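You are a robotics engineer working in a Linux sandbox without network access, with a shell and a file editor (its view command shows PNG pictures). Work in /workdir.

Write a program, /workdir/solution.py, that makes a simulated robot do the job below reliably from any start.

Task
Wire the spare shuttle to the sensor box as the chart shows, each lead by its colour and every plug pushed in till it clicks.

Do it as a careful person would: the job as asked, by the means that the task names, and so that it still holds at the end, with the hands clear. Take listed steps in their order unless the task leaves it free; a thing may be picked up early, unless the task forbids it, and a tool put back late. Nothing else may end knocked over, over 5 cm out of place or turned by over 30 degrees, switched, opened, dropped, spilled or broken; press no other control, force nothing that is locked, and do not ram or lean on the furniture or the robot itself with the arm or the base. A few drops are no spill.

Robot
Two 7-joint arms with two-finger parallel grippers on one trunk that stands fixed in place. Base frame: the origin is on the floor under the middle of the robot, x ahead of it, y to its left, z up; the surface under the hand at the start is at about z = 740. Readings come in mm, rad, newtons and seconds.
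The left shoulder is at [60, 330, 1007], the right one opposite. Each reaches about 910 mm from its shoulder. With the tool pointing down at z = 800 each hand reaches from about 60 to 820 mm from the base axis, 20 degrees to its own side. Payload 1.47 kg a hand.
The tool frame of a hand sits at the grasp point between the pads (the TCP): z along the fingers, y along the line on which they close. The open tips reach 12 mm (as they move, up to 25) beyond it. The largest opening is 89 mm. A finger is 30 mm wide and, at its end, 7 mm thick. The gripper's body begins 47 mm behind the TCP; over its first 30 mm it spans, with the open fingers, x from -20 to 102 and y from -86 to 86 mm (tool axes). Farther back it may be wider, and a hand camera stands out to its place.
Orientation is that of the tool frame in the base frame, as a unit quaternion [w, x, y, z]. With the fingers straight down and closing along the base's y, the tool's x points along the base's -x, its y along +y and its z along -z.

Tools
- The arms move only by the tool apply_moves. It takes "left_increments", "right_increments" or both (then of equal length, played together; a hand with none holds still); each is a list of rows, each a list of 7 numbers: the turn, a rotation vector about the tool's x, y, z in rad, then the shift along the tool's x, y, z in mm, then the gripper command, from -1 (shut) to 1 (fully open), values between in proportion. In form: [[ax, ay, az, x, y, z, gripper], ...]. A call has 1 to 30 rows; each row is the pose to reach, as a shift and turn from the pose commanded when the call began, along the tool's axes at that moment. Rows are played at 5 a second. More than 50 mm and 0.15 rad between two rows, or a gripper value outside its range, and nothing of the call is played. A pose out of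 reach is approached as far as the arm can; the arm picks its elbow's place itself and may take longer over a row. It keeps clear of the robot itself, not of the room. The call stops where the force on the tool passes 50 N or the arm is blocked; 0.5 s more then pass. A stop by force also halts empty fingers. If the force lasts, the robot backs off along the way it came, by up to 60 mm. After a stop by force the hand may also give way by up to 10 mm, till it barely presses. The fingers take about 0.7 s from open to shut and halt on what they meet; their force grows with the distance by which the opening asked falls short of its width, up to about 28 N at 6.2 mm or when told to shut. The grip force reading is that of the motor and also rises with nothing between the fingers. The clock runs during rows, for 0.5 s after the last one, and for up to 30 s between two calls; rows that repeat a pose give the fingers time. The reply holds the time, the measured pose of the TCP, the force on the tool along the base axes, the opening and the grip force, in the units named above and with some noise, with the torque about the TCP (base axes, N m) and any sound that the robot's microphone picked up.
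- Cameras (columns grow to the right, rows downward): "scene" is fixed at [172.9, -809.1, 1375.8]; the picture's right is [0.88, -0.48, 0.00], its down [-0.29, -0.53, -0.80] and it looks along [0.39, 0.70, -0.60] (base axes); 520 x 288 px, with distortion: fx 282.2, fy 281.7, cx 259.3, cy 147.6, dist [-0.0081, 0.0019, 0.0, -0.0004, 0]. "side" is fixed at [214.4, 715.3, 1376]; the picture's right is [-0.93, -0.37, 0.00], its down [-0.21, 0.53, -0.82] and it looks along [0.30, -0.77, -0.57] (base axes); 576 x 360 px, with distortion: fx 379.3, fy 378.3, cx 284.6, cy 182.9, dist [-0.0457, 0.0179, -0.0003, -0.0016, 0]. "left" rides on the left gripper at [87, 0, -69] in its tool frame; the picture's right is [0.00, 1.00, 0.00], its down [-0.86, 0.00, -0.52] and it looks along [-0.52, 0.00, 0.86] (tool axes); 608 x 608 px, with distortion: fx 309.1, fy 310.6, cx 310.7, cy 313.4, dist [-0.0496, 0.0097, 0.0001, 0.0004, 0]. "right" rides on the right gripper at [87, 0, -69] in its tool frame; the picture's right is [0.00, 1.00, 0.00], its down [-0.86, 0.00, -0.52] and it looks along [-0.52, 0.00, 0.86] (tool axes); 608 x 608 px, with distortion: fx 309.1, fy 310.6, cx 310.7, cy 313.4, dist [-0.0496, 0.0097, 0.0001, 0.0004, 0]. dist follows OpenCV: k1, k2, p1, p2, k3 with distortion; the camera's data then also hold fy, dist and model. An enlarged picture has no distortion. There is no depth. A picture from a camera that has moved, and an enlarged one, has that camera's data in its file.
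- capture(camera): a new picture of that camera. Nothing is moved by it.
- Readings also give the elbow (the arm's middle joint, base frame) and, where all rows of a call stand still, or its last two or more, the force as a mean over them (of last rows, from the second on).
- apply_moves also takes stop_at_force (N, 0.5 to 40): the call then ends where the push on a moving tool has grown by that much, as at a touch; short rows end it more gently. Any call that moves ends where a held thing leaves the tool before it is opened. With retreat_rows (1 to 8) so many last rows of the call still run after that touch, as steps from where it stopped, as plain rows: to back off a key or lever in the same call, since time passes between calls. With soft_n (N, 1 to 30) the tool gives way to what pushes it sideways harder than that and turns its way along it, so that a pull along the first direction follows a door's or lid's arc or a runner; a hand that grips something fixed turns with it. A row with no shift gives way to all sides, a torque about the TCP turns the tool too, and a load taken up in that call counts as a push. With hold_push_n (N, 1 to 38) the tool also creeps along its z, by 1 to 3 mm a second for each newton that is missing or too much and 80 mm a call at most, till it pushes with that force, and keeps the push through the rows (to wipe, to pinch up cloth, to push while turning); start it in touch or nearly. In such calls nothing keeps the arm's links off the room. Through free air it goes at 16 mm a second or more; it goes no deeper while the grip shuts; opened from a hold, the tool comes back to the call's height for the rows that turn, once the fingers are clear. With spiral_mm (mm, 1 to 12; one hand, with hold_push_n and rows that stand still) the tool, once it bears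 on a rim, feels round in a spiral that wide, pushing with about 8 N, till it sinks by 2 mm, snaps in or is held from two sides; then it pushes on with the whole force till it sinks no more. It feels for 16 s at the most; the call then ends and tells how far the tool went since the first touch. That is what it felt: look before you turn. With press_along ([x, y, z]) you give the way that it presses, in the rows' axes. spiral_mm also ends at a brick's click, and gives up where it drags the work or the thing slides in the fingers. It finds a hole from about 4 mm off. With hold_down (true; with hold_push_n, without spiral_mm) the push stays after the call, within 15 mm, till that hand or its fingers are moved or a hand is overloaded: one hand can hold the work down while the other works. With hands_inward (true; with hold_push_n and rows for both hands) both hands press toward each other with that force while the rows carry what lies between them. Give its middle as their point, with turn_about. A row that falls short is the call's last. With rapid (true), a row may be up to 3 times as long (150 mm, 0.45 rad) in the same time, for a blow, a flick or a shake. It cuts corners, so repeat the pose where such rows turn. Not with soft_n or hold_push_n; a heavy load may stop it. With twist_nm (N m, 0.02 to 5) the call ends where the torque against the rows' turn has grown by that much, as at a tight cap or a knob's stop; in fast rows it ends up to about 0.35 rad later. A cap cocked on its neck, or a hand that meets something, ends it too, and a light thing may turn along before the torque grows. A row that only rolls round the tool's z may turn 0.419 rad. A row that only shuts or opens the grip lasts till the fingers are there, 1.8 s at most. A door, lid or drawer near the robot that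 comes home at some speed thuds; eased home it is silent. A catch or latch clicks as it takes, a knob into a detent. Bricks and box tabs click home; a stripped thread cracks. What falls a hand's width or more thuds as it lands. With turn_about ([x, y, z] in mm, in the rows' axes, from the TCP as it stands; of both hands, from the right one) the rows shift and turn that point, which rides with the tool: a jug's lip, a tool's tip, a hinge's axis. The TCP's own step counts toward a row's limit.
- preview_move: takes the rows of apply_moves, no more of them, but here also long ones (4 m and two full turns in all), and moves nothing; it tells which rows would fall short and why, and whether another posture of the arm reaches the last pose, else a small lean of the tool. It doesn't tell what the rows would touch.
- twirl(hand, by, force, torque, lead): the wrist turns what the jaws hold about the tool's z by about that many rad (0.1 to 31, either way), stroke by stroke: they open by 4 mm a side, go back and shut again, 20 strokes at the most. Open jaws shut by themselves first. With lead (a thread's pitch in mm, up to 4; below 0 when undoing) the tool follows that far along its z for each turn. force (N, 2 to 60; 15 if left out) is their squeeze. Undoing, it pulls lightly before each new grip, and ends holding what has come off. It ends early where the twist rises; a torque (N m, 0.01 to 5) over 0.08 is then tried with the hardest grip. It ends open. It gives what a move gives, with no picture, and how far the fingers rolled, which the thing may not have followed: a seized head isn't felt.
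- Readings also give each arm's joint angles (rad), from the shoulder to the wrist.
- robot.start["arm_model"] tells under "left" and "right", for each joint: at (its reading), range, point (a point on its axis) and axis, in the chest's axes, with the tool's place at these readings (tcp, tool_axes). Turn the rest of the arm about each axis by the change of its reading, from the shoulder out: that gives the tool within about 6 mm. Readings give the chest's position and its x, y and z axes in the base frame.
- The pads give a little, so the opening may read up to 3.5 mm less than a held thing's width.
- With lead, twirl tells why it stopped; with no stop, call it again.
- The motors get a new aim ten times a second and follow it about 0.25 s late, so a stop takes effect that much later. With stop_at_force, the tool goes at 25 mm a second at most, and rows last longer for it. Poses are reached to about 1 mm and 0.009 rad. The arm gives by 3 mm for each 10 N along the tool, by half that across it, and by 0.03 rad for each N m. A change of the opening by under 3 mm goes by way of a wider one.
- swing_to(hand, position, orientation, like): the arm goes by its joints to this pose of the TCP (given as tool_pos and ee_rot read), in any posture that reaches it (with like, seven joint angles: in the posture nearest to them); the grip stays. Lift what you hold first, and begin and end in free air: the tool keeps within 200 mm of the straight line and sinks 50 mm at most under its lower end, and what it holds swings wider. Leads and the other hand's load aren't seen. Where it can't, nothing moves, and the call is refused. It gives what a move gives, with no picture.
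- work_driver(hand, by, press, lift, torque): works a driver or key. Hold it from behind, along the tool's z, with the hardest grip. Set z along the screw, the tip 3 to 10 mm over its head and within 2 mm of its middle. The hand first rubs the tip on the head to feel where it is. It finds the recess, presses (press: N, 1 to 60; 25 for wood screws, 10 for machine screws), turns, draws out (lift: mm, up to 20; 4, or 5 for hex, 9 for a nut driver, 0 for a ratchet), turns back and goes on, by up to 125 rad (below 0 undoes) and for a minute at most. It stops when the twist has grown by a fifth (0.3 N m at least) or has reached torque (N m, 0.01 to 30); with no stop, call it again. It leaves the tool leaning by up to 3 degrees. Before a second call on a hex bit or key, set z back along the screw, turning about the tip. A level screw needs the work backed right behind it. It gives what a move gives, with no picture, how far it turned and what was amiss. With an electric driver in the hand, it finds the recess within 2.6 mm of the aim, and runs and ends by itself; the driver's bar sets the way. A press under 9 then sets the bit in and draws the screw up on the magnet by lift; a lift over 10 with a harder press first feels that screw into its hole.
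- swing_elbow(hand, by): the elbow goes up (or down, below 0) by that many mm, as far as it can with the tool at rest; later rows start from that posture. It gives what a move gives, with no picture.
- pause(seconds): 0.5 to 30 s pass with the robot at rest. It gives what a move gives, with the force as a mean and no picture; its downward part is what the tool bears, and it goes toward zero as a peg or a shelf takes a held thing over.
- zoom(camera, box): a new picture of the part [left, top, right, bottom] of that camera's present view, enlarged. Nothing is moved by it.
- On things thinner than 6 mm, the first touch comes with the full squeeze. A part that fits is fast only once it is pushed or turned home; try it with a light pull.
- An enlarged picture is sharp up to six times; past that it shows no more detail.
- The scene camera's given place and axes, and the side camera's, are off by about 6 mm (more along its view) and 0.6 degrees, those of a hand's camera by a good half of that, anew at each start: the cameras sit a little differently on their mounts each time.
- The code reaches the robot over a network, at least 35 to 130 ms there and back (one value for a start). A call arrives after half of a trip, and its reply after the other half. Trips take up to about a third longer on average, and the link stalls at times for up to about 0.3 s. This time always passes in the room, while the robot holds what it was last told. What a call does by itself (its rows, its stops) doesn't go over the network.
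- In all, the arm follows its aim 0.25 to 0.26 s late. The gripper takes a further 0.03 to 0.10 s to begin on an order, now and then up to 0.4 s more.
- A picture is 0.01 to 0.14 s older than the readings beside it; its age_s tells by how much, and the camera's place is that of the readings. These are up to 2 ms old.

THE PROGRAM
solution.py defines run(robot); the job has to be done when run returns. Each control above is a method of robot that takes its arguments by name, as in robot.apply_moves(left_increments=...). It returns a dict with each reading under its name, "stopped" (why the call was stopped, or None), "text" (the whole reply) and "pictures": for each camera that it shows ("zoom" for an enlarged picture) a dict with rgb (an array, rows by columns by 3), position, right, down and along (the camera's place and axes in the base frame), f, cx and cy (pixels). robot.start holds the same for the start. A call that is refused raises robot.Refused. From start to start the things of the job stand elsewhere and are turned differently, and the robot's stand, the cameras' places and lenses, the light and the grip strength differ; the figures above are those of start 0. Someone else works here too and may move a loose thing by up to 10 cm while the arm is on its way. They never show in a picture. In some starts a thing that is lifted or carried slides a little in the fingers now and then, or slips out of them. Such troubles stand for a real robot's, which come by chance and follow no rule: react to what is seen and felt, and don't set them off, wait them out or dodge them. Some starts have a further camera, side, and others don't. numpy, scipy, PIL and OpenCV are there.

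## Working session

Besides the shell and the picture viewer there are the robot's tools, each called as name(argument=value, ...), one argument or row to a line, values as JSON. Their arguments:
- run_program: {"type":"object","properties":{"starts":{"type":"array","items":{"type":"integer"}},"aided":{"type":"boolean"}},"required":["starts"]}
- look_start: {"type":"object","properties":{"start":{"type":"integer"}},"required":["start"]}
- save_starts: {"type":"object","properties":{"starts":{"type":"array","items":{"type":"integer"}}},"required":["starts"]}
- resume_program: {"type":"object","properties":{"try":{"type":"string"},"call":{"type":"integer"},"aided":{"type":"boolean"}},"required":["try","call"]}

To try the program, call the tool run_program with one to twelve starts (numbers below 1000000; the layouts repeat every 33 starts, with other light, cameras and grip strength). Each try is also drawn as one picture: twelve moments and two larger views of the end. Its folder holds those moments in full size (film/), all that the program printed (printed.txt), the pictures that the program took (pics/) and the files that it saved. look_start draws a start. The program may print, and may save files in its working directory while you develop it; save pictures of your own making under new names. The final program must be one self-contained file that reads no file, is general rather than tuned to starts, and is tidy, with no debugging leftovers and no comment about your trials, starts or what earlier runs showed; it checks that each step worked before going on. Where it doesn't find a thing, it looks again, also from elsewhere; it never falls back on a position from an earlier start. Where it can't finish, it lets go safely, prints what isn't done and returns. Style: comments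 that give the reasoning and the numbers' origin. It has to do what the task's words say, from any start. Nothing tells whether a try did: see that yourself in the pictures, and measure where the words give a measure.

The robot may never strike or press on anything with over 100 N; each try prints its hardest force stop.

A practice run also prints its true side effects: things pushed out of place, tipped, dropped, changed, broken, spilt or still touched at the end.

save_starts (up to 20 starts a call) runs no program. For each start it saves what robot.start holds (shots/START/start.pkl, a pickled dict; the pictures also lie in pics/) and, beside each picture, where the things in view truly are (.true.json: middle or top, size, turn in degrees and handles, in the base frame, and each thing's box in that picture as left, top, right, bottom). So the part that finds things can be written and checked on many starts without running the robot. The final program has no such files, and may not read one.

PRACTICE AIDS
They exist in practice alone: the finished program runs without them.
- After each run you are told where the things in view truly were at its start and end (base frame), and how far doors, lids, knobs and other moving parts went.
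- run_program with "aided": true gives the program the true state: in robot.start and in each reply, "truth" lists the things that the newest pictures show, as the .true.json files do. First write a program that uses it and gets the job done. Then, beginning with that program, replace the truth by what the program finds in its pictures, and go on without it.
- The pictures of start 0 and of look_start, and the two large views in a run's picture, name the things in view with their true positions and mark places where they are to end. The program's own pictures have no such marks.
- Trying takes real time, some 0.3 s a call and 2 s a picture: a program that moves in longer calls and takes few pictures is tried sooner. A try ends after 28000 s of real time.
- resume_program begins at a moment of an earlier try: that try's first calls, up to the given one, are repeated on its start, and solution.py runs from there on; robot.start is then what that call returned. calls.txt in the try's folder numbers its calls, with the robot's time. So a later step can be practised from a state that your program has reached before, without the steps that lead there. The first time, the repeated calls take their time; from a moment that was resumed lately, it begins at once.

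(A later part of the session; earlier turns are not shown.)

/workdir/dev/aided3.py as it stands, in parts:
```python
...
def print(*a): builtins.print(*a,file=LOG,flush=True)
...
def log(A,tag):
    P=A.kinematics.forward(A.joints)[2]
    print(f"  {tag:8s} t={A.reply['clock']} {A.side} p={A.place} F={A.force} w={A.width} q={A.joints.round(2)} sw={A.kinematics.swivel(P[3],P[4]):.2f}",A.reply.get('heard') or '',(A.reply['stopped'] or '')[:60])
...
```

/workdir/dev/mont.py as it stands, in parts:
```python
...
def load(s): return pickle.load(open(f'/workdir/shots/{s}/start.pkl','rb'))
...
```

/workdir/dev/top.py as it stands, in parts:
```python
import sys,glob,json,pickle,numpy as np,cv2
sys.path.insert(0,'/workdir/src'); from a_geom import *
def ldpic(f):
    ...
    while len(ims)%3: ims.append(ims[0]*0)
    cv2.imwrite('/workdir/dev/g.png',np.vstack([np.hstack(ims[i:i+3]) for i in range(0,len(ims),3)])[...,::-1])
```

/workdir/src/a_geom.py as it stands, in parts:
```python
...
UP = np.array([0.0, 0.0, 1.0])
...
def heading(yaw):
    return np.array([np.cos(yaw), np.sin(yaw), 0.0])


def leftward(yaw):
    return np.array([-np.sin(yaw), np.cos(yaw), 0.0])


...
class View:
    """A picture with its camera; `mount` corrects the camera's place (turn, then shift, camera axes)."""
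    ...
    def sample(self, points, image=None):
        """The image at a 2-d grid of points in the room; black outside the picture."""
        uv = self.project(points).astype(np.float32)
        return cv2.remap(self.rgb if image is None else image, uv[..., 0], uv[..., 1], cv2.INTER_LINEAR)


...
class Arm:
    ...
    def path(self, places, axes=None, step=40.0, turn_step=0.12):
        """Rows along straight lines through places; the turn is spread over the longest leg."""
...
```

View /workdir/dev/g16.png

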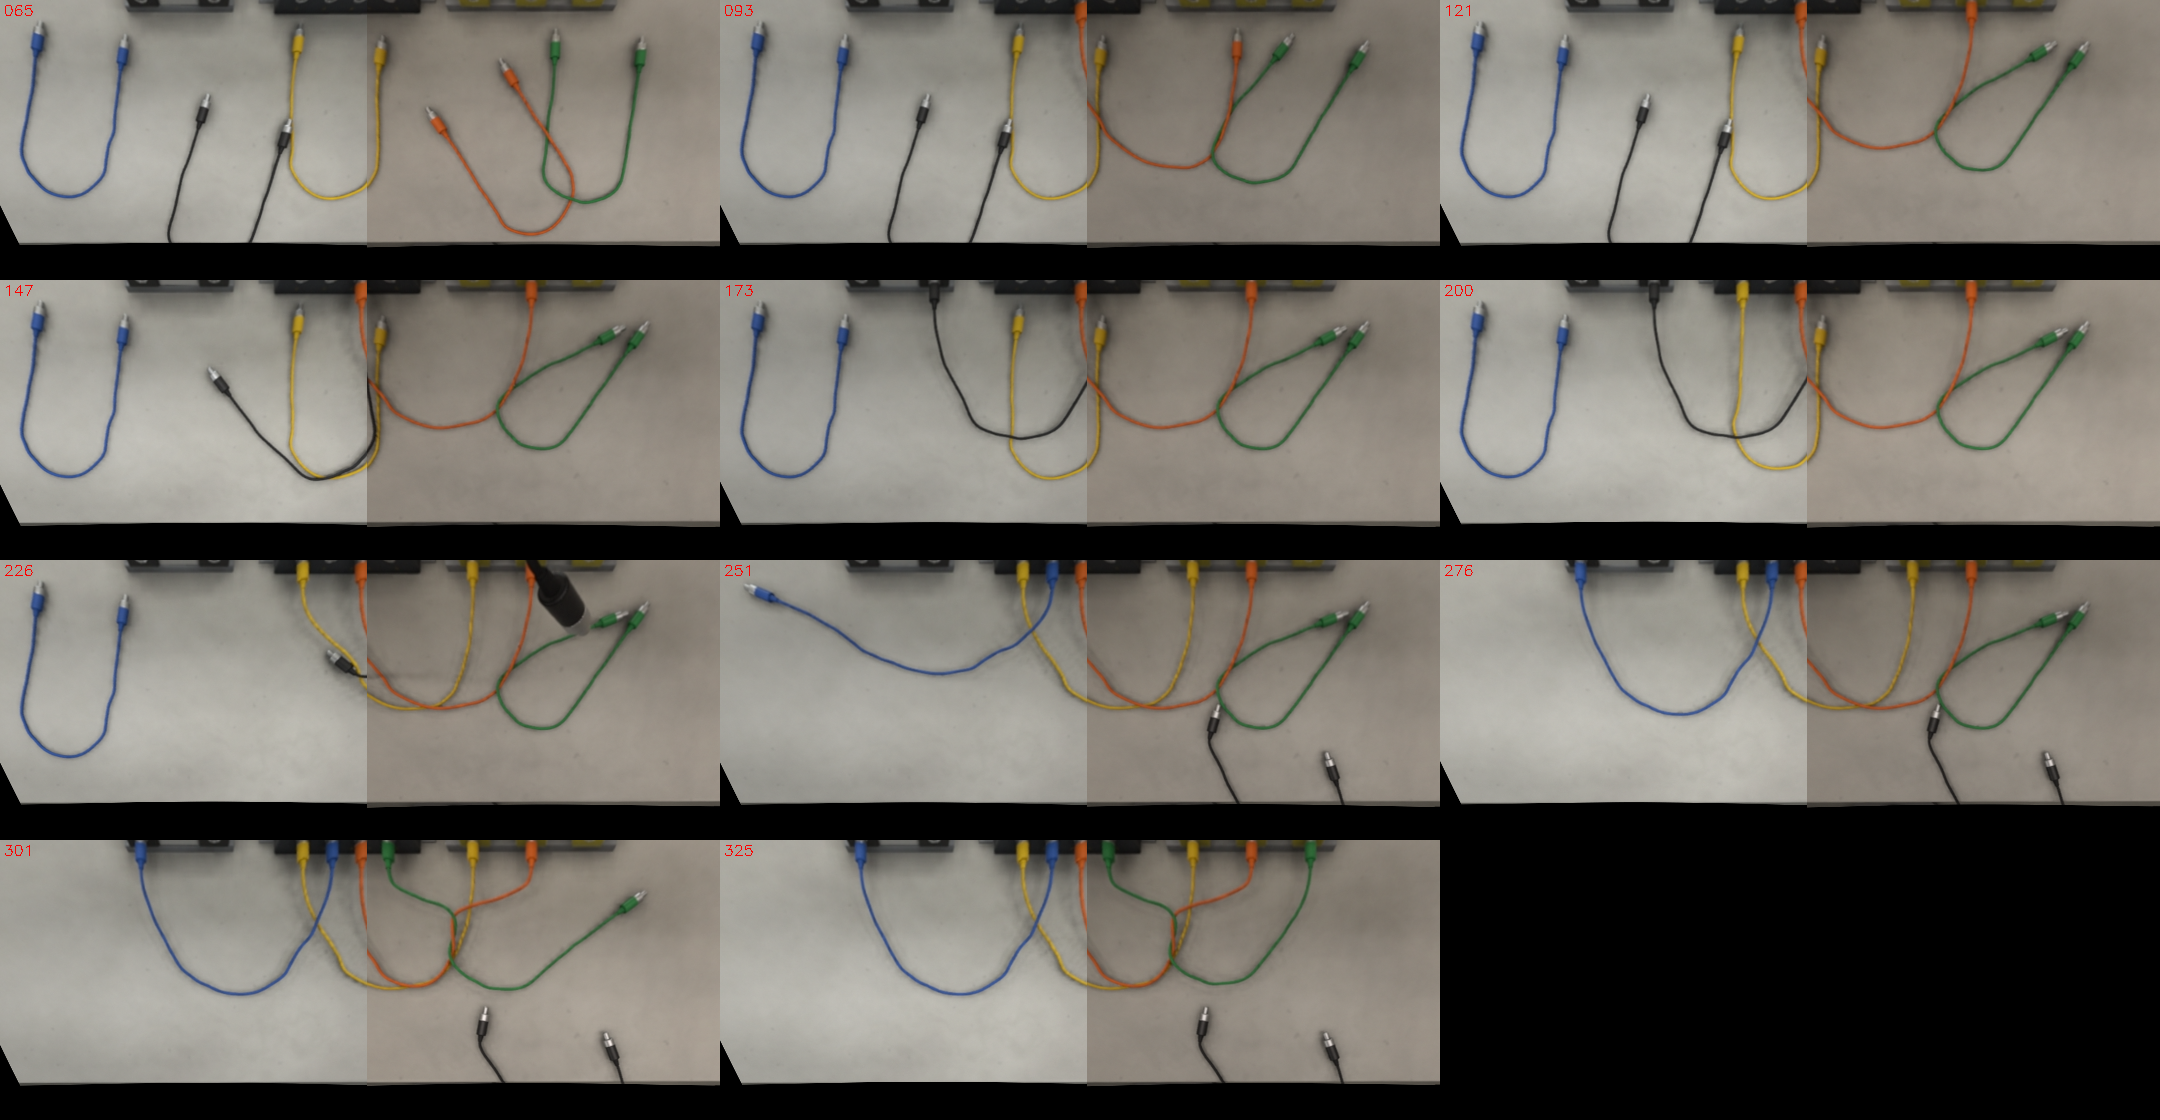

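View /workdir/dev/g2.png

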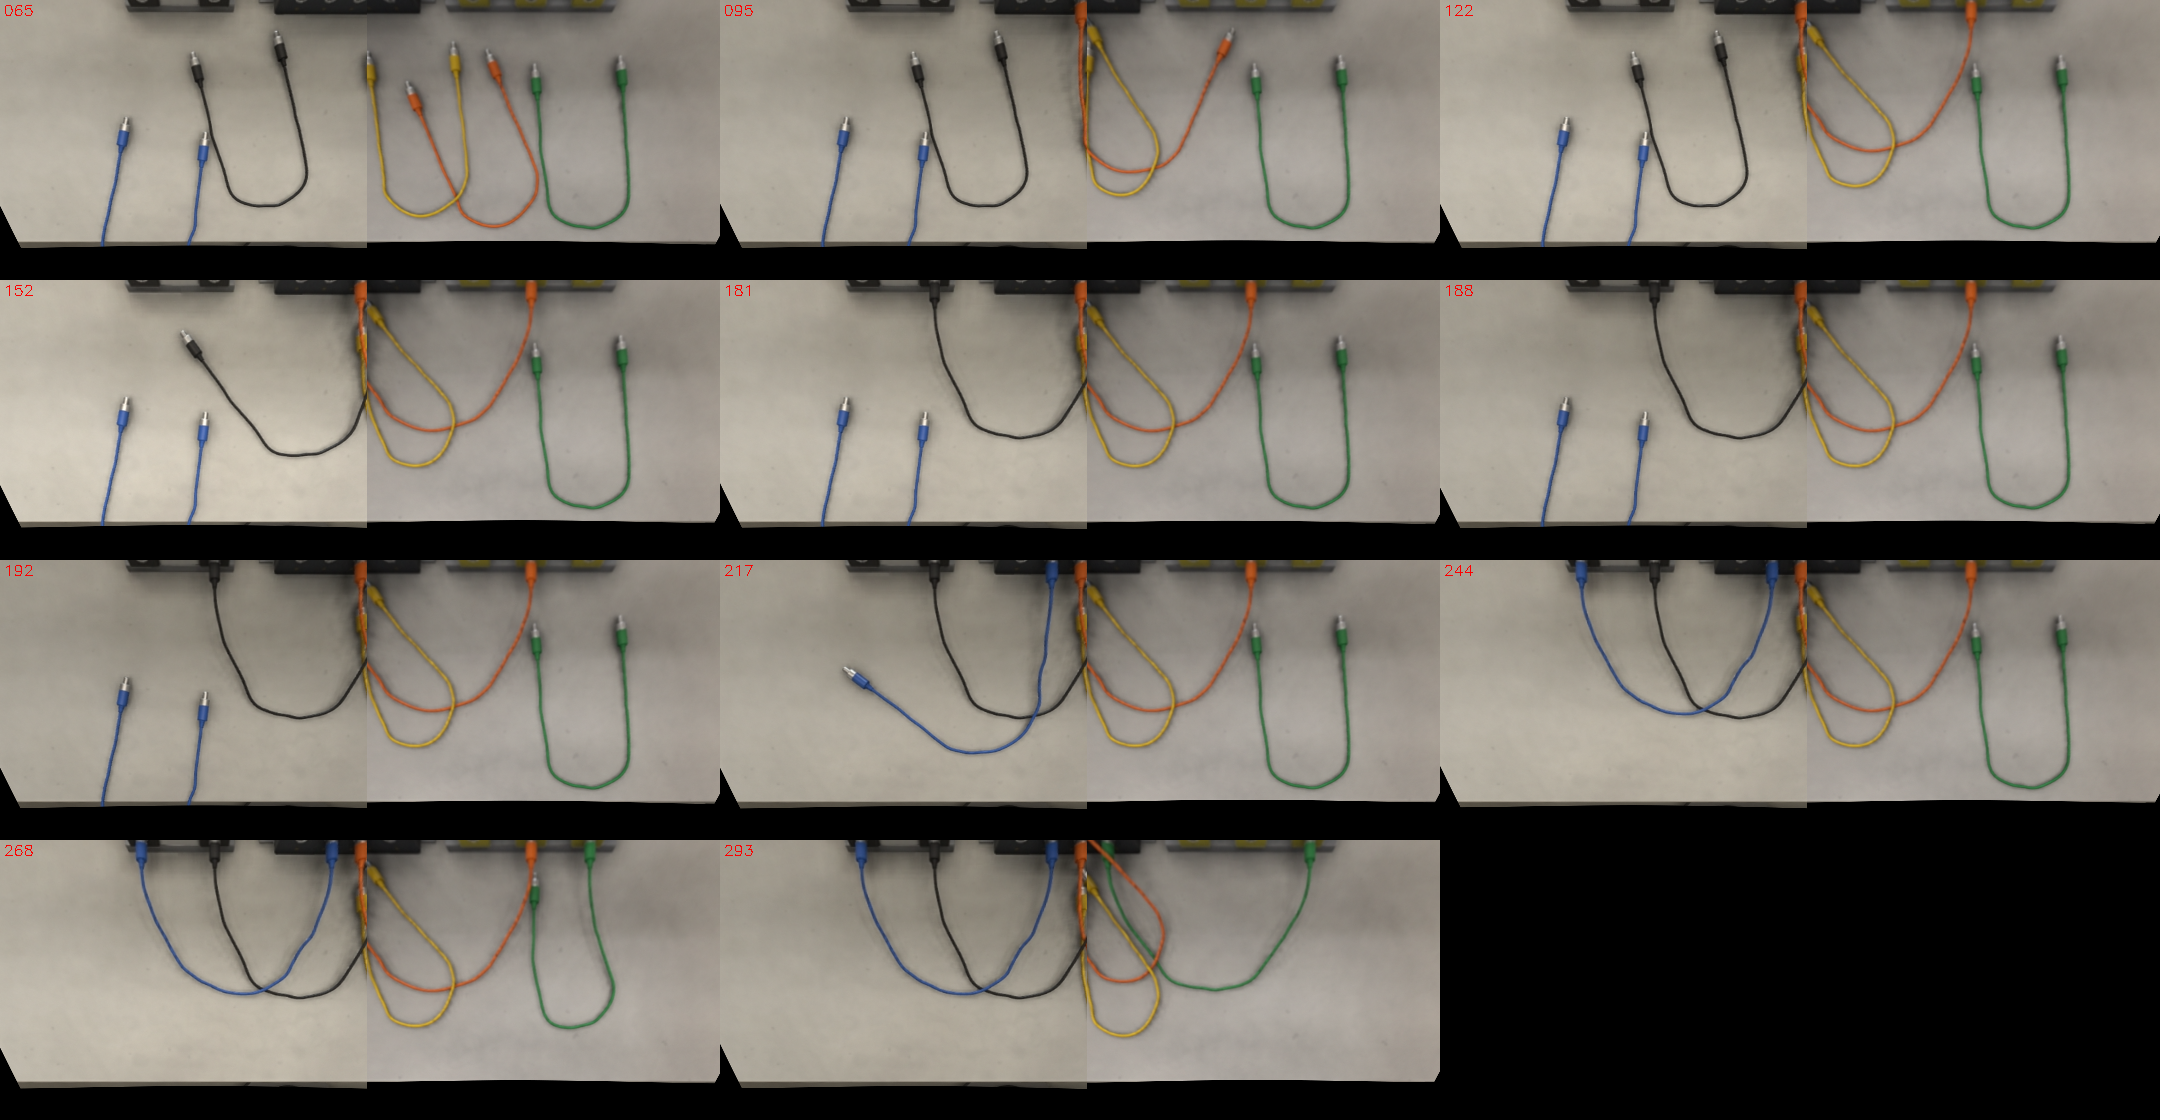

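```bash
cd /workdir; for s in 1 12; do grep -B9 -E "depth [0-3]\." runs/011_start$s/log.txt | cut -c1-170; python3 -c "
import pickle;print(pickle.load(open('runs/011_start$s/cal.pkl','rb'))[1]['VALVE OUT'])"; done; grep -B6 -E "depth (-0|1)\." runs/010_start9/printed.txt | cut -c1-170
cat > dev/data.py <<'E'
import sys,glob,json,pickle,numpy as np,cv2
sys.path.insert(0,'/workdir/src'); from a_geom import *
def ldpic(f):
    p=json.load(open(f[:-4]+'.json'));p['rgb']=cv2.imread(f)[...,::-1].copy();return p
def records(run):
    R=pickle.load(open(run+'/records.pkl','rb'))
    F=[f for f in sorted(glob.glob(run+'/pics/*.png')) if not f.split('/')[-1].startswith('000_')]
    assert len(R)==len(F),(len(R),len(F))
    for r,f in zip(R,F): r['file']=f; r['run']=run
    return R
def view(r): return View(ldpic(r['file']),r['mount'])
def sheet(ims,cols,out='/workdir/dev/g.png',scale=1):
    h=max(i.shape[0] for i in ims);w=max(i.shape[1] for i in ims); o=[]
    for i in ims:
        c=np.zeros((h,w,3),np.uint8);c[:i.shape[0],:i.shape[1]]=i if i.ndim==3 else i[...,None]; o.append(cv2.resize(c,None,fx=scale,fy=scale,interpolation=cv2.INTER_AREA))
    while len(o)%cols:o.append(o[0]*0)
    cv2.imwrite(out,np.vstack([np.hstack(o[i:i+cols]) for i in range(0,len(o),cols)])[...,::-1])
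def label(im,t,y=16,c=(255,0,0),s=.55):
    im=np.ascontiguousarray(im); cv2.putText(im,t,(3,y),0,s,c,1,cv2.LINE_AA); return im
E
python3 - <<'E'
import sys; sys.path.insert(0,'dev')
from data import *
R=records('runs/011_start1')
seen=set()
for r in R:
    for t in r['truth']:
        if 'plug' not in t['name'] and 'lead' not in t['name'] and t['name'] not in seen: seen.add(t['name']); print({k:v for k,v in t.items() if k!='box'})
ims=[]
for s in (1,12):
    R=records(f'runs/011_start{s}'); P=[r for r in R if r['tag'] in('grip','pre','in')]
    k=[i for i,r in enumerate(P) if r['tag']=='in']
    for i in (k[3],k[7 if s==1 else 6]): ims+=[label(view(r).rgb,r['file'][-22:]+r['tag'],s=.9,y=24) for r in P[i-2:i+1]]
print(ims[0].shape); sheet(ims,6,scale=.5)
E
```

```text
  opts [('left', 0, np.float64(0.46), np.float64(0.31)), ('left', 1, np.float64(-0.44), np.float64(0.31)), ('right', 0, -1.0, -1.0), ('right', 1, -1.0, -1.0)]
  high     t=301.0 left p=[647.3 489.7 884.5] F=[-0.1 -0.1 -0.2] w=89.0 q=[-1.   0.8  1.   1.5 -0.7  1.2 -2. ] sw=0.67  
  hover    t=303.8 left p=[640.3 478.2 789.9] F=[-0.2  0.4 -0.8] w=30.0 q=[-0.9  0.9  0.9  1.6 -0.8  1.  -2. ] sw=0.65  
  touch    t=306.9 left p=[640.  478.9 765.1] F=[-0.6  1.3  0.5] w=30.0 q=[-0.9  0.9  0.9  1.6 -0.8  1.  -2. ] sw=0.65  stopped in row 11 (left hand): the force on the to
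  grip     t=309.6 left p=[640.2 478.7 766. ] F=[-0.   0.  -0.1] w=14.5 q=[-0.9  0.9  0.9  1.6 -0.8  1.  -2. ] sw=0.65  
  pre      t=313.3 left p=[640.8 370.9 798.9] F=[ 0.1  0.  -0.6] w=14.5 q=[-0.9  0.9  1.1  1.7 -0.9  1.1 -2.7] sw=0.77  
  in hand [  5.2   0.1 -18.9] -89.0 90 18.700000000000045
   err [-0.5  0.3 -0.4]
  push     t=317.5 left p=[653.7 371.8 798.2] F=[-1.1 -0.7  0.1] w=14.5 q=[-0.8  0.9  1.   1.6 -0.9  1.1 -2.7] sw=0.77  stopped in row 12 (left hand): the force on the to
   depth 0.8700731936726243
[684.52992681 371.74877485 779.77405439]
  opts [('left', 0, np.float64(0.42), np.float64(0.4)), ('left', 1, np.float64(-0.59), np.float64(0.23)), ('right', 0, -1.0, -1.0), ('right', 1, -1.0, -1.0)]
  high     t=280.0 left p=[671.4 450.9 885.5] F=[0.3 0.  0. ] w=89.0 q=[-0.8  0.8  1.   1.4 -0.7  1.2 -1.9] sw=0.67  
  hover    t=282.4 left p=[662.2 438.1 787.5] F=[-0.2  0.5 -1. ] w=30.3 q=[-0.8  0.9  0.9  1.6 -0.8  1.  -1.9] sw=0.65  
  touch    t=284.9 left p=[661.  437.2 764.9] F=[-0.3  0.   0. ] w=30.3 q=[-0.8  0.9  0.8  1.6 -0.8  1.  -1.9] sw=0.64  stopped in row 10 (left hand): the force on the to
  grip     t=287.4 left p=[661.1 437.4 766.1] F=[-0.   0.1  0. ] w=14.6 q=[-0.8  0.9  0.8  1.6 -0.8  1.  -1.9] sw=0.64  
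  pre      t=291.2 left p=[640.1 318.5 798.1] F=[ 0.3  0.  -0.4] w=14.6 q=[-0.8  0.9  1.   1.7 -0.9  1.1 -2.6] sw=0.75  
  in hand [  8.9  -0.5 -19.1] -89.0 90 18.800000000000068
   err [0.3 0.1 0.3]
  push     t=295.7 left p=[651.9 322.7 795.8] F=[-1.4 -0.3 -0.3] w=14.6 q=[-0.7  0.9  1.   1.6 -0.9  1.1 -2.6] sw=0.76  stopped in row 15 (left hand): the force on the to
   depth 3.573363618345411
[683.72663638 320.66327342 780.62101784]
  touch    t=115.5 right p=[376.9 -48.4 765.2] F=[-0.1  0.   0.2] w=29.6 q=[-0.6  1.1  1.4  2.3 -1.3  1.1 -2.6] sw=1.06  stopped in row 11 (right hand): the force on the 
  grip     t=118.0 right p=[376.8 -48.7 766.4] F=[-0.1  0.1  0.1] w=14.8 q=[-0.6  1.1  1.4  2.3 -1.3  1.1 -2.6] sw=1.06  
  pre      t=121.9 right p=[540.8 -30.7 799.2] F=[ 0.   0.3 -0.5] w=14.8 q=[-0.4  1.1  1.2  1.8 -1.1  1.2 -2. ] sw=0.96  
  in hand [  7.2  -0.3 -19.2] -89.0 90 19.100000000000023
   err [-0.3  0.6 -0. ]
  push     t=125.9 right p=[552.9 -29.5 798.8] F=[-0.1 -3.3  2.5] w=14.8 q=[-0.3  1.1  1.2  1.7 -1.1  1.2 -2. ] sw=0.96  stopped in row 12 (right hand): the force on the 
   depth 1.463516840698503
--
  touch    t=294.2 left p=[424.9 267.8 764.8] F=[-0.2 -0.9 -0.3] w=30.4 q=[-1.2  0.6  1.3  2.5 -0.9  0.7 -1.4] sw=0.53  stopped in row 10 (left hand): the force on the to
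  grip     t=296.8 left p=[424.1 268.2 765.7] F=[-0.1  0.1 -0.1] w=14.8 q=[-1.2  0.6  1.3  2.5 -0.9  0.7 -1.4] sw=0.53  
  pre      t=300.5 left p=[540.7 269.4 801.1] F=[ 0.2  0.1 -0.4] w=14.8 q=[-1.   0.8  1.3  2.1 -1.   1.  -2.4] sw=0.79  
  in hand [  6.3  -0.4 -18.1] -90.0 90 18.40000000000009
   err [-0.4  0.3 -0.5]
  push     t=304.4 left p=[551.9 272.5 795.8] F=[-2.8 -0.9 -1.3] w=14.8 q=[-1.   0.9  1.2  2.  -1.   1.  -2.4] sw=0.80  stopped in row 12 (left hand): the force on the to
   depth -0.2624317744113114
{'name': 'wiring chart', 'centre': [898.0, 181.0, 899.0], 'size': [420.0, 192.0, 317.0], 'yaw': -95.0, 'tilt': 0, 'foot_top_z': [740.0, 1057.0]}
(608, 608, 3)
```

View /workdir/dev/g.png

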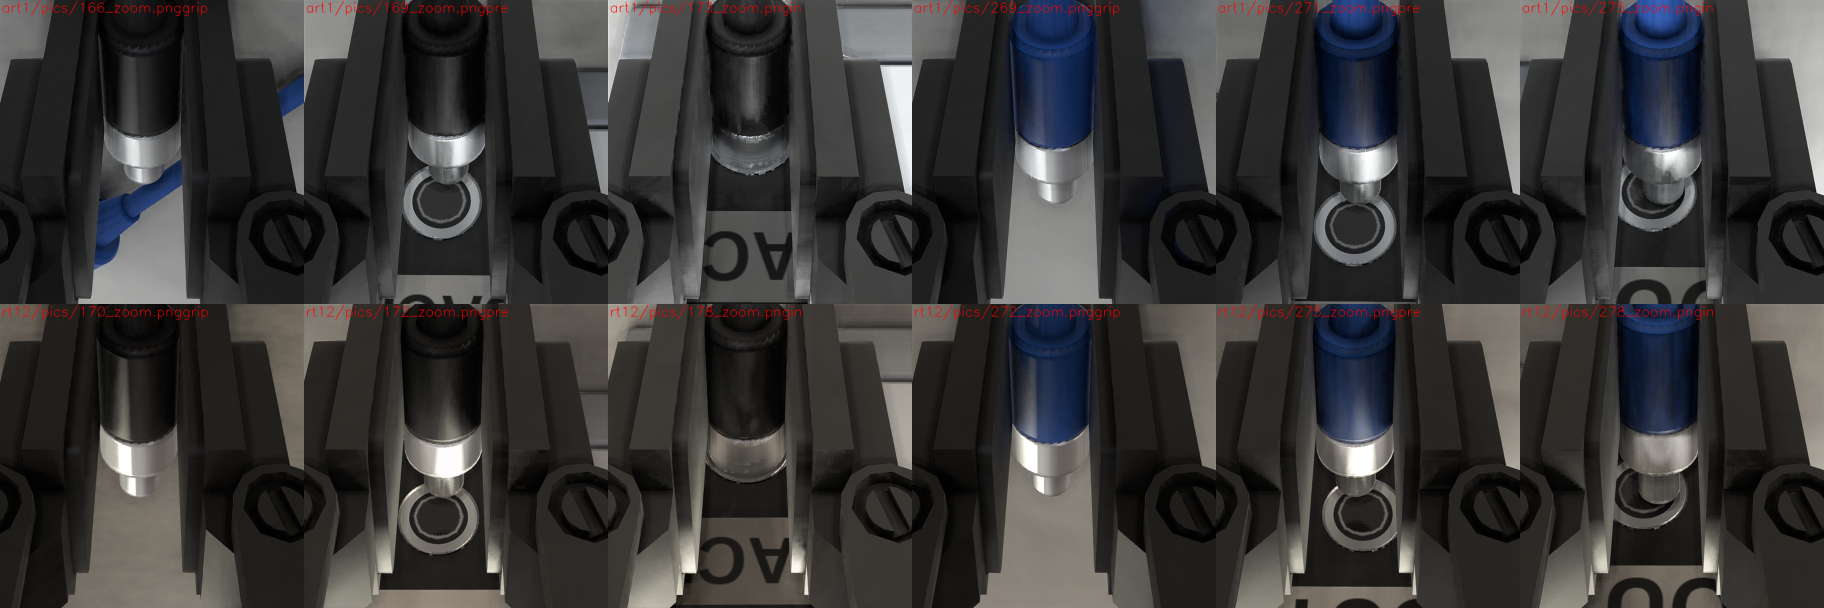

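```bash
cd /workdir; python3 - <<'E'
import sys; sys.path.insert(0,'dev')
from data import *
ims=[]
for s in (1,7,15):
    R=records(f'runs/011_start{s}')
    ims+=[label(view(r).rgb,str(s)+r['tag'],s=.9,y=24) for r in R if r['tag']=='chart']
    ims+=[label(view(r).rgb,str(s)+r['tag'],s=.9,y=24) for r in R if r['tag']=='final'][1:]
sheet(ims,4,scale=.75)
E
```

```text
(no output)
```

View /workdir/dev/g.png

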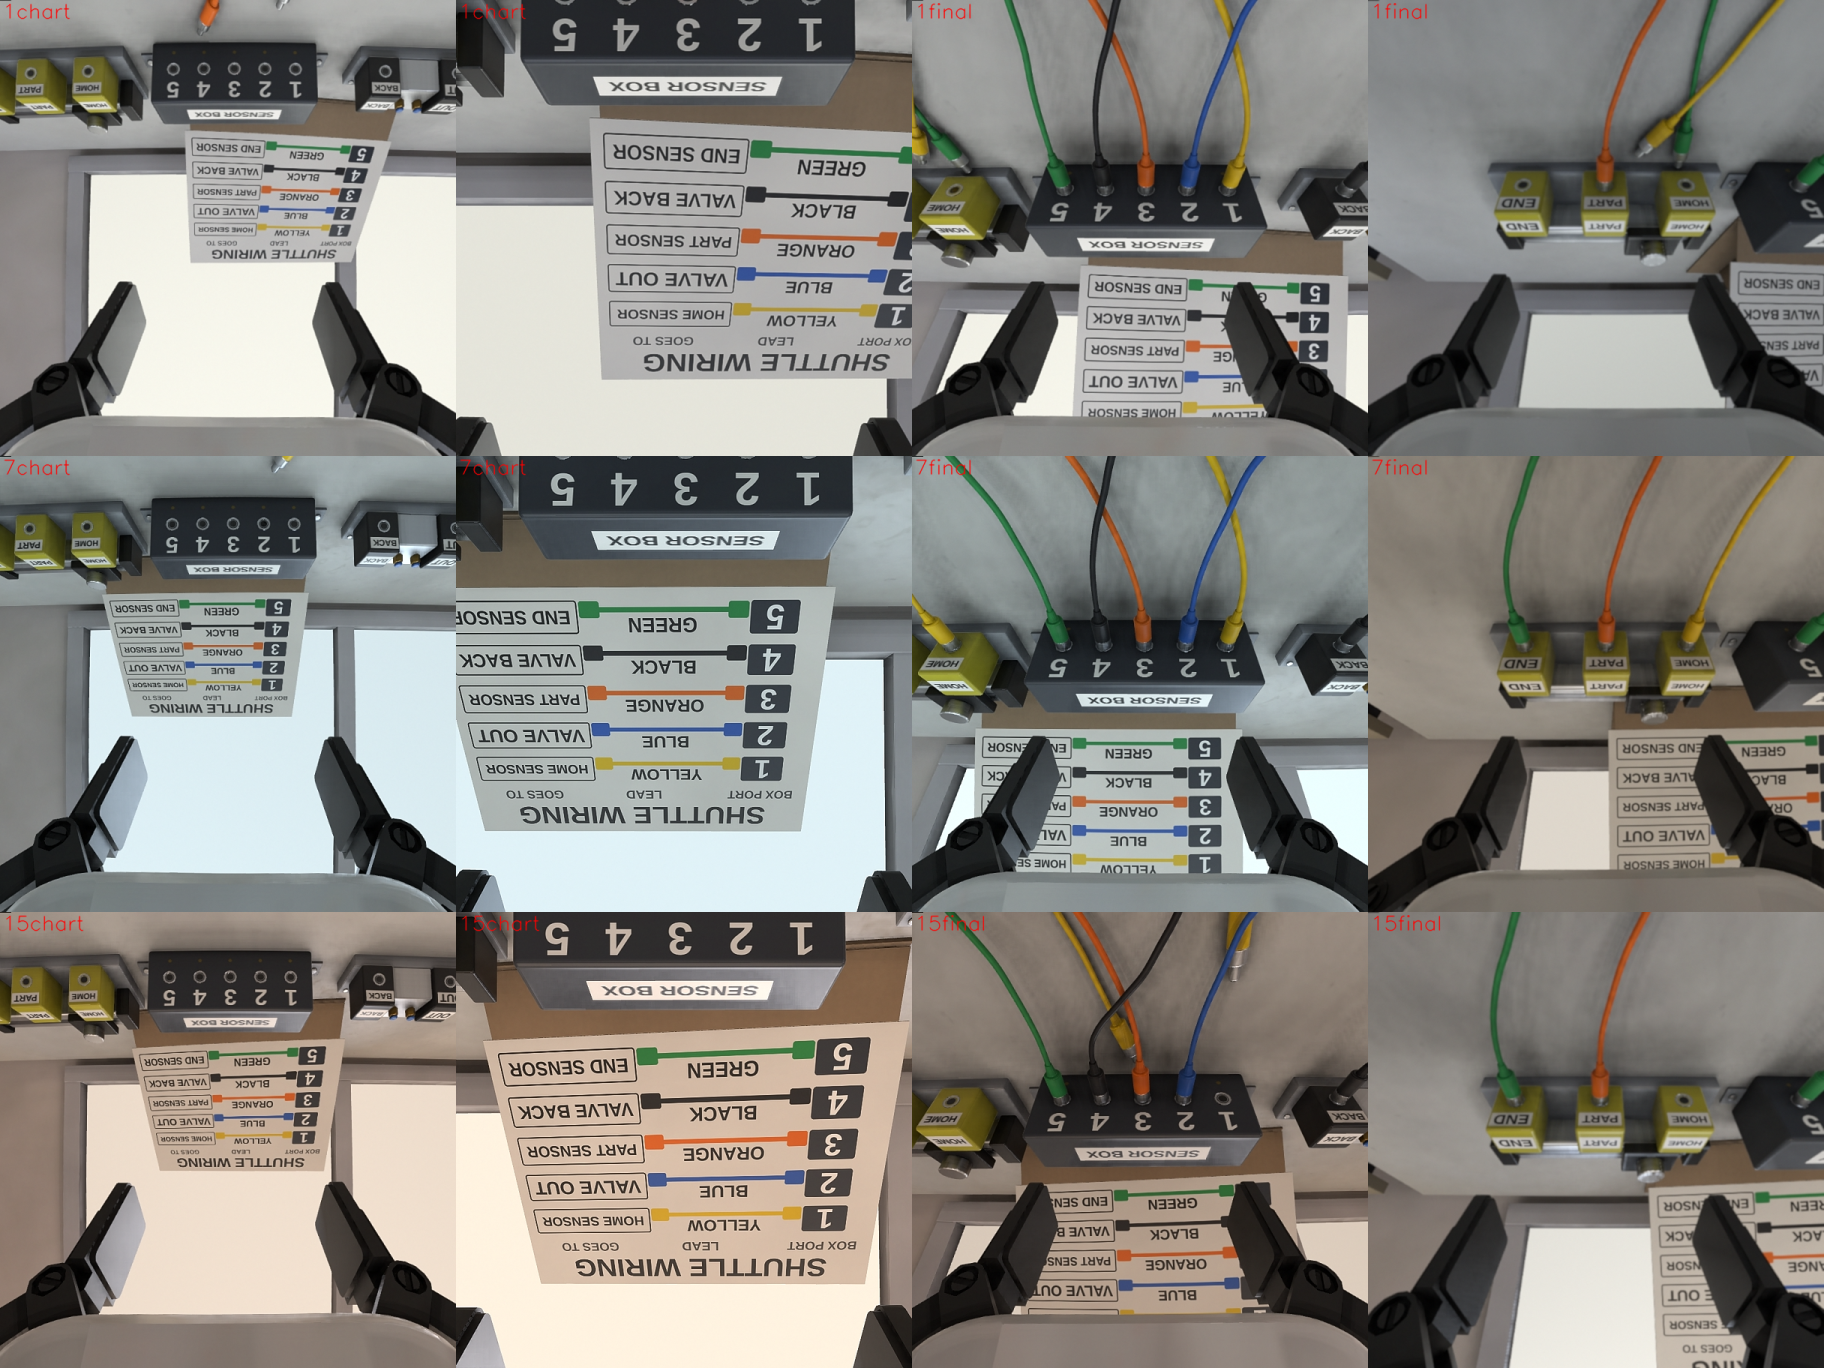

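```bash
cd /workdir; tail -4 runs/011_start14/log.txt | cut -c1-160; python3 - <<'E'
import sys; sys.path.insert(0,'dev')
from data import *
import colorsys
st={}; ims=[]
for s in (1,2,5,6,7,8,10,11,12,15,16):
    R=records(f'runs/011_start{s}'); S=pickle.load(open(f'runs/011_start{s}/cal.pkl','rb'))[1]
    for r in [r for r in R if r['tag']=='survey'][:6]:
        v=view(r)
        for t in r['truth']:
            if 'plug' in t['name'] and t['centre'][2]<752:
                c=np.array(t['centre']); y=np.radians(t['yaw']+90)
                a=np.arange(-30,31.); G=c+a[:,None,None]*heading(y)+a[None,:,None]*leftward(y)
                im=v.sample(G).astype(float)
                if (im.sum(2)==0).any(): continue
                bg=np.median(im.reshape(-1,3),0); col=np.median(im[20:31,26:35].reshape(-1,3),0)/bg
                h,sa,va=colorsys.rgb_to_hsv(*col); st.setdefault(t['name'],[]).append((h*360,sa,va,*col))
    if s in (1,7):
        v=view([r for r in R if r['tag']=='chart'][0]); m=S['3']
        G=m+np.arange(110,-45,-.5)[:,None,None]*UP+np.arange(360,-420,-.5)[None,:,None]*leftward(0)
        im=v.sample(G)
        for z in range(740,890,20): cv2.putText(im,str(z),(0,int((110-(z-780))*2)+4),0,.4,(255,0,0)); cv2.line(im,(30,int((110-(z-780))*2)),(1560,int((110-(z-780))*2)),(255,0,0),1) if z>800 else 0
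        ims.append(im)
np.set_printoptions(precision=2,suppress=True)
for k,v in st.items(): print(k,len(v),'\n',np.percentile(v,[2,50,98],axis=0))
r=[r for r in records('runs/011_start7') if r['tag']=='pre']
z=np.hstack([view(q).rgb for q in (r[0],r[4],r[8])]); ims.append(cv2.resize(z,(1560,520),interpolation=cv2.INTER_AREA))
cv2.imwrite('dev/g.png',np.vstack(ims)[...,::-1])
E
```

```text
  cal      t=48.2 right p=[ 543.4 -261.3  894.3] F=[ 0.1 -0.2  0. ] w=88.8 q=[-1.6  0.7  1.4  2.5 -1.6  0.1 -2.1] sw=0.72  
  cal      t=51.7 right p=[ 543.5 -138.3  894.7] F=[-0.1  0.1  0.1] w=88.8 q=[-0.6  0.6  1.4  2.2 -1.6  1.3 -1.4] sw=0.64  
  cal      t=54.8 right p=[ 605.3 -199.7  925.7] F=[-0.2  0.1  0. ] w=88.8 q=[-0.9  0.7  1.4  1.9 -0.9  1.  -2.3] sw=0.67  
  cal      t=58.4 right p=[ 522.5 -199.9  879.4] F=[ 0.2 -0.1  0.2] w=88.8 q=[-1.4  0.7  1.7  2.6 -2.2  0.8 -1.2] sw=0.73  
yellow plug 132 
 [[41.95  0.67  1.15  1.15  0.95  0.24]
 [47.84  0.76  1.31  1.31  1.11  0.32]
 [50.65  0.8   1.5   1.5   1.3   0.45]]
blue plug 66 
 [[220.71   0.6    0.84   0.3    0.46   0.84]
 [221.59   0.63   1.02   0.38   0.57   1.02]
 [223.04   0.66   1.2    0.43   0.66   1.2 ]]
orange plug 56 
 [[19.89  0.69  1.21  1.21  0.63  0.3 ]
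 [21.43  0.74  1.32  1.32  0.7   0.35]
 [23.72  0.77  1.56  1.56  0.83  0.41]]
black plug 81 
 [[ 12.06   0.01   0.29   0.25   0.26   0.29]
 [231.63   0.05   0.38   0.36   0.36   0.38]
 [337.36   0.13   0.43   0.4    0.4    0.43]]
green plug 66 
 [[133.1    0.51   0.83   0.37   0.82   0.49]
 [136.72   0.54   0.87   0.4    0.87   0.53]
 [140.69   0.6    0.98   0.44   0.97   0.58]]
```

View /workdir/dev/g.png

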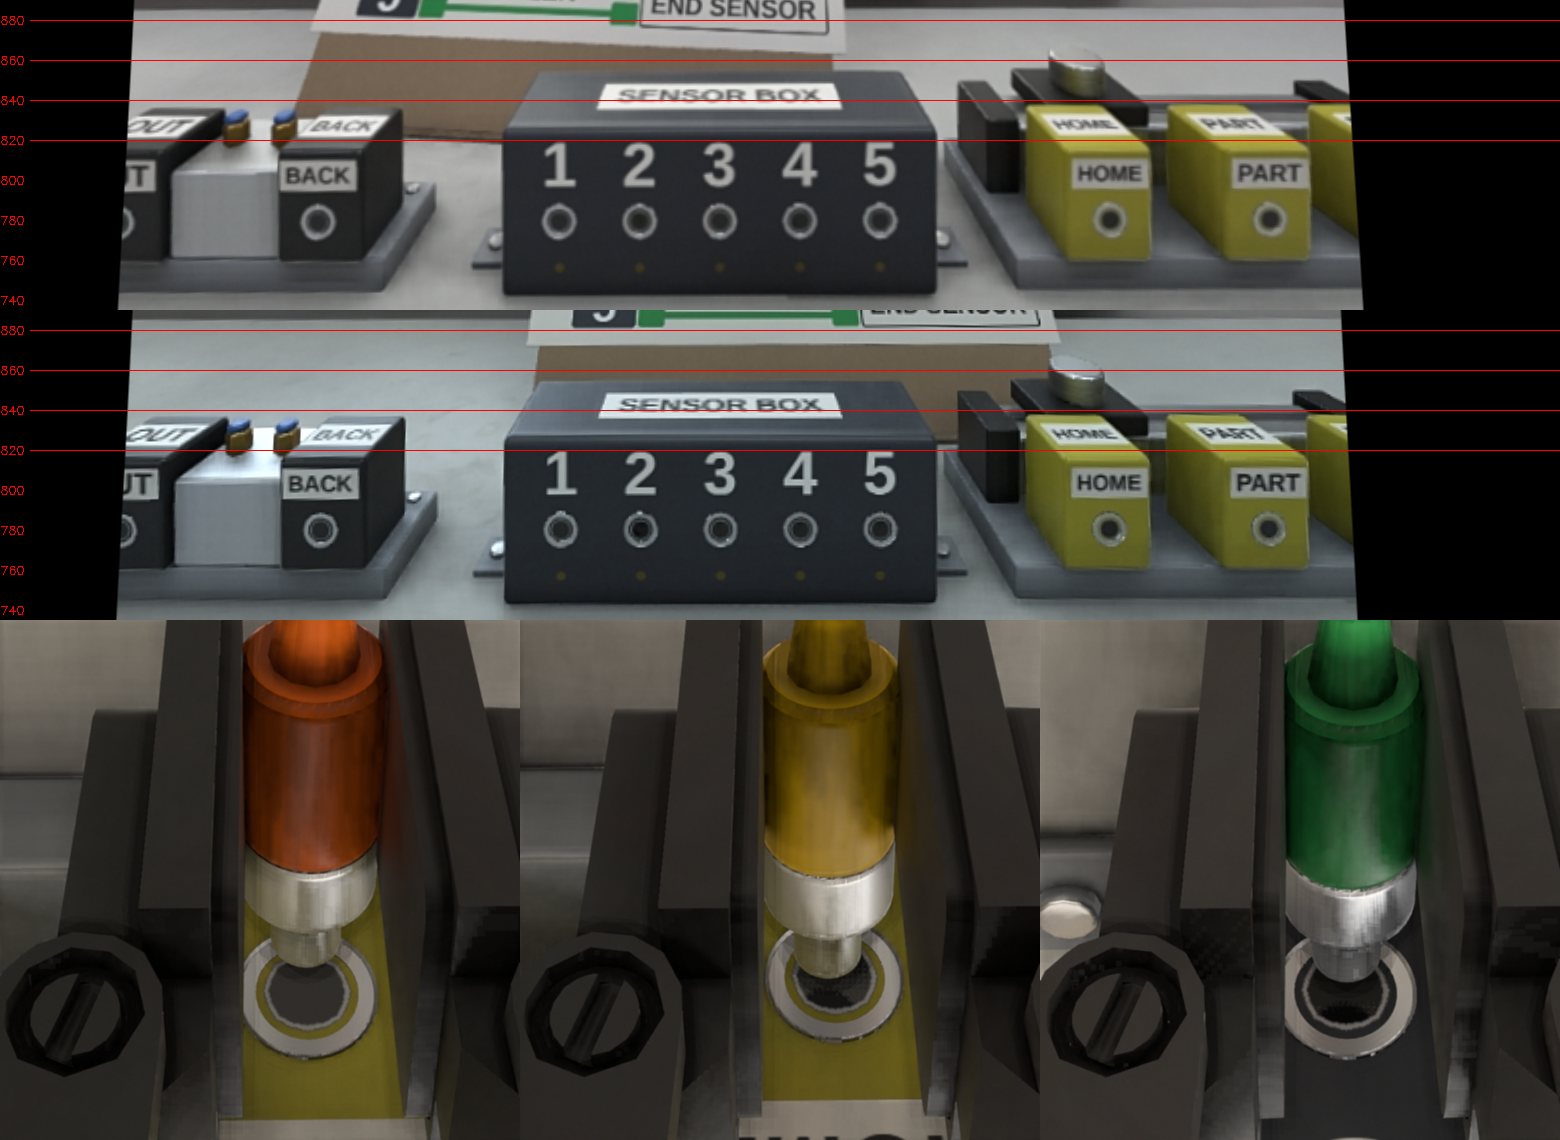

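```bash
cd /workdir; cat > dev/prof.py <<'E'
import sys; sys.path.insert(0,'dev')
from data import *
RUNS=[f'runs/011_start{s}' for s in (1,2,5,6,7,8,10,11,12,15,16)]
def grips():
    for run in RUNS:
        R=records(run)
        for i,r in enumerate(R):
            if r['tag']=='grip' and 14<r['width']<15.6:
                t=min([t for t in r['truth'] if 'plug' in t['name']],key=lambda t:np.linalg.norm(t['centre']-r['place']))
                yield r,t,R[i+1]
if __name__=='__main__':
    a=np.arange(-12,60,.1); P=[];Q=[];off=[]; ims=[]
    for r,t,_ in grips():
        if t['tilt']!=90 or t['centre'][2]>748.1: continue
        v=view(r); d=np.cross(r['axes'][:,1],UP); d/=np.linalg.norm(d)
        c=r['place']+d*((np.array(t['centre'])-r['place'])@d); c[2]=747.5; tip=c+26.5*d
        def unroll(rad,tip):
            ph=np.radians(np.arange(-50,51,2.)); G=tip-a[:,None,None]*d+rad*(np.cos(ph)[None,:,None]*UP+np.sin(ph)[None,:,None]*r['axes'][:,1])
            return v.sample(G)
        u=np.log(unroll(7.5,tip).astype(float)+10); g=np.linalg.norm(ndimage.gaussian_filter1d(u,2,0,order=1).mean(1),axis=1)
        w=(a>17)&(a<24); s=a[w][g[w].argmax()]; off.append(s); tip=tip-(s-20.5)*d
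        for rad,L in((7.5,P),(4,Q)):
            u=np.log(unroll(rad,tip).astype(float)+10); L.append(np.linalg.norm(ndimage.gaussian_filter1d(u,2,0,order=1).mean(1),axis=1))
        if len(ims)<24: ims.append(unroll(7.5,tip))
    print(len(off),np.mean(off),np.std(off))
    from scipy.signal import find_peaks
    for L in(P,Q):
        m=np.median(L,0); k=find_peaks(m,prominence=.002)[0]; print([(round(a[i],1),round(m[i],3)) for i in k])
    sheet(ims,24)
E
python3 dev/prof.py
```

```text
93 20.006451612903113 0.9245523708089015
[(np.float64(5.9), np.float64(0.011)), (np.float64(11.6), np.float64(0.024)), (np.float64(20.5), np.float64(0.144)), (np.float64(42.0), np.float64(0.047)), (np.float64(43.8), np.float64(0.027)), (np.float64(45.8), np.float64(0.029)), (np.float64(47.2), np.float64(0.016)), (np.float64(53.0), np.float64(0.008))]
[(np.float64(0.9), np.float64(0.025)), (np.float64(6.6), np.float64(0.025)), (np.float64(16.0), np.float64(0.105)), (np.float64(38.5), np.float64(0.038)), (np.float64(39.8), np.float64(0.032)), (np.float64(42.2), np.float64(0.057)), (np.float64(43.2), np.float64(0.041))]
```

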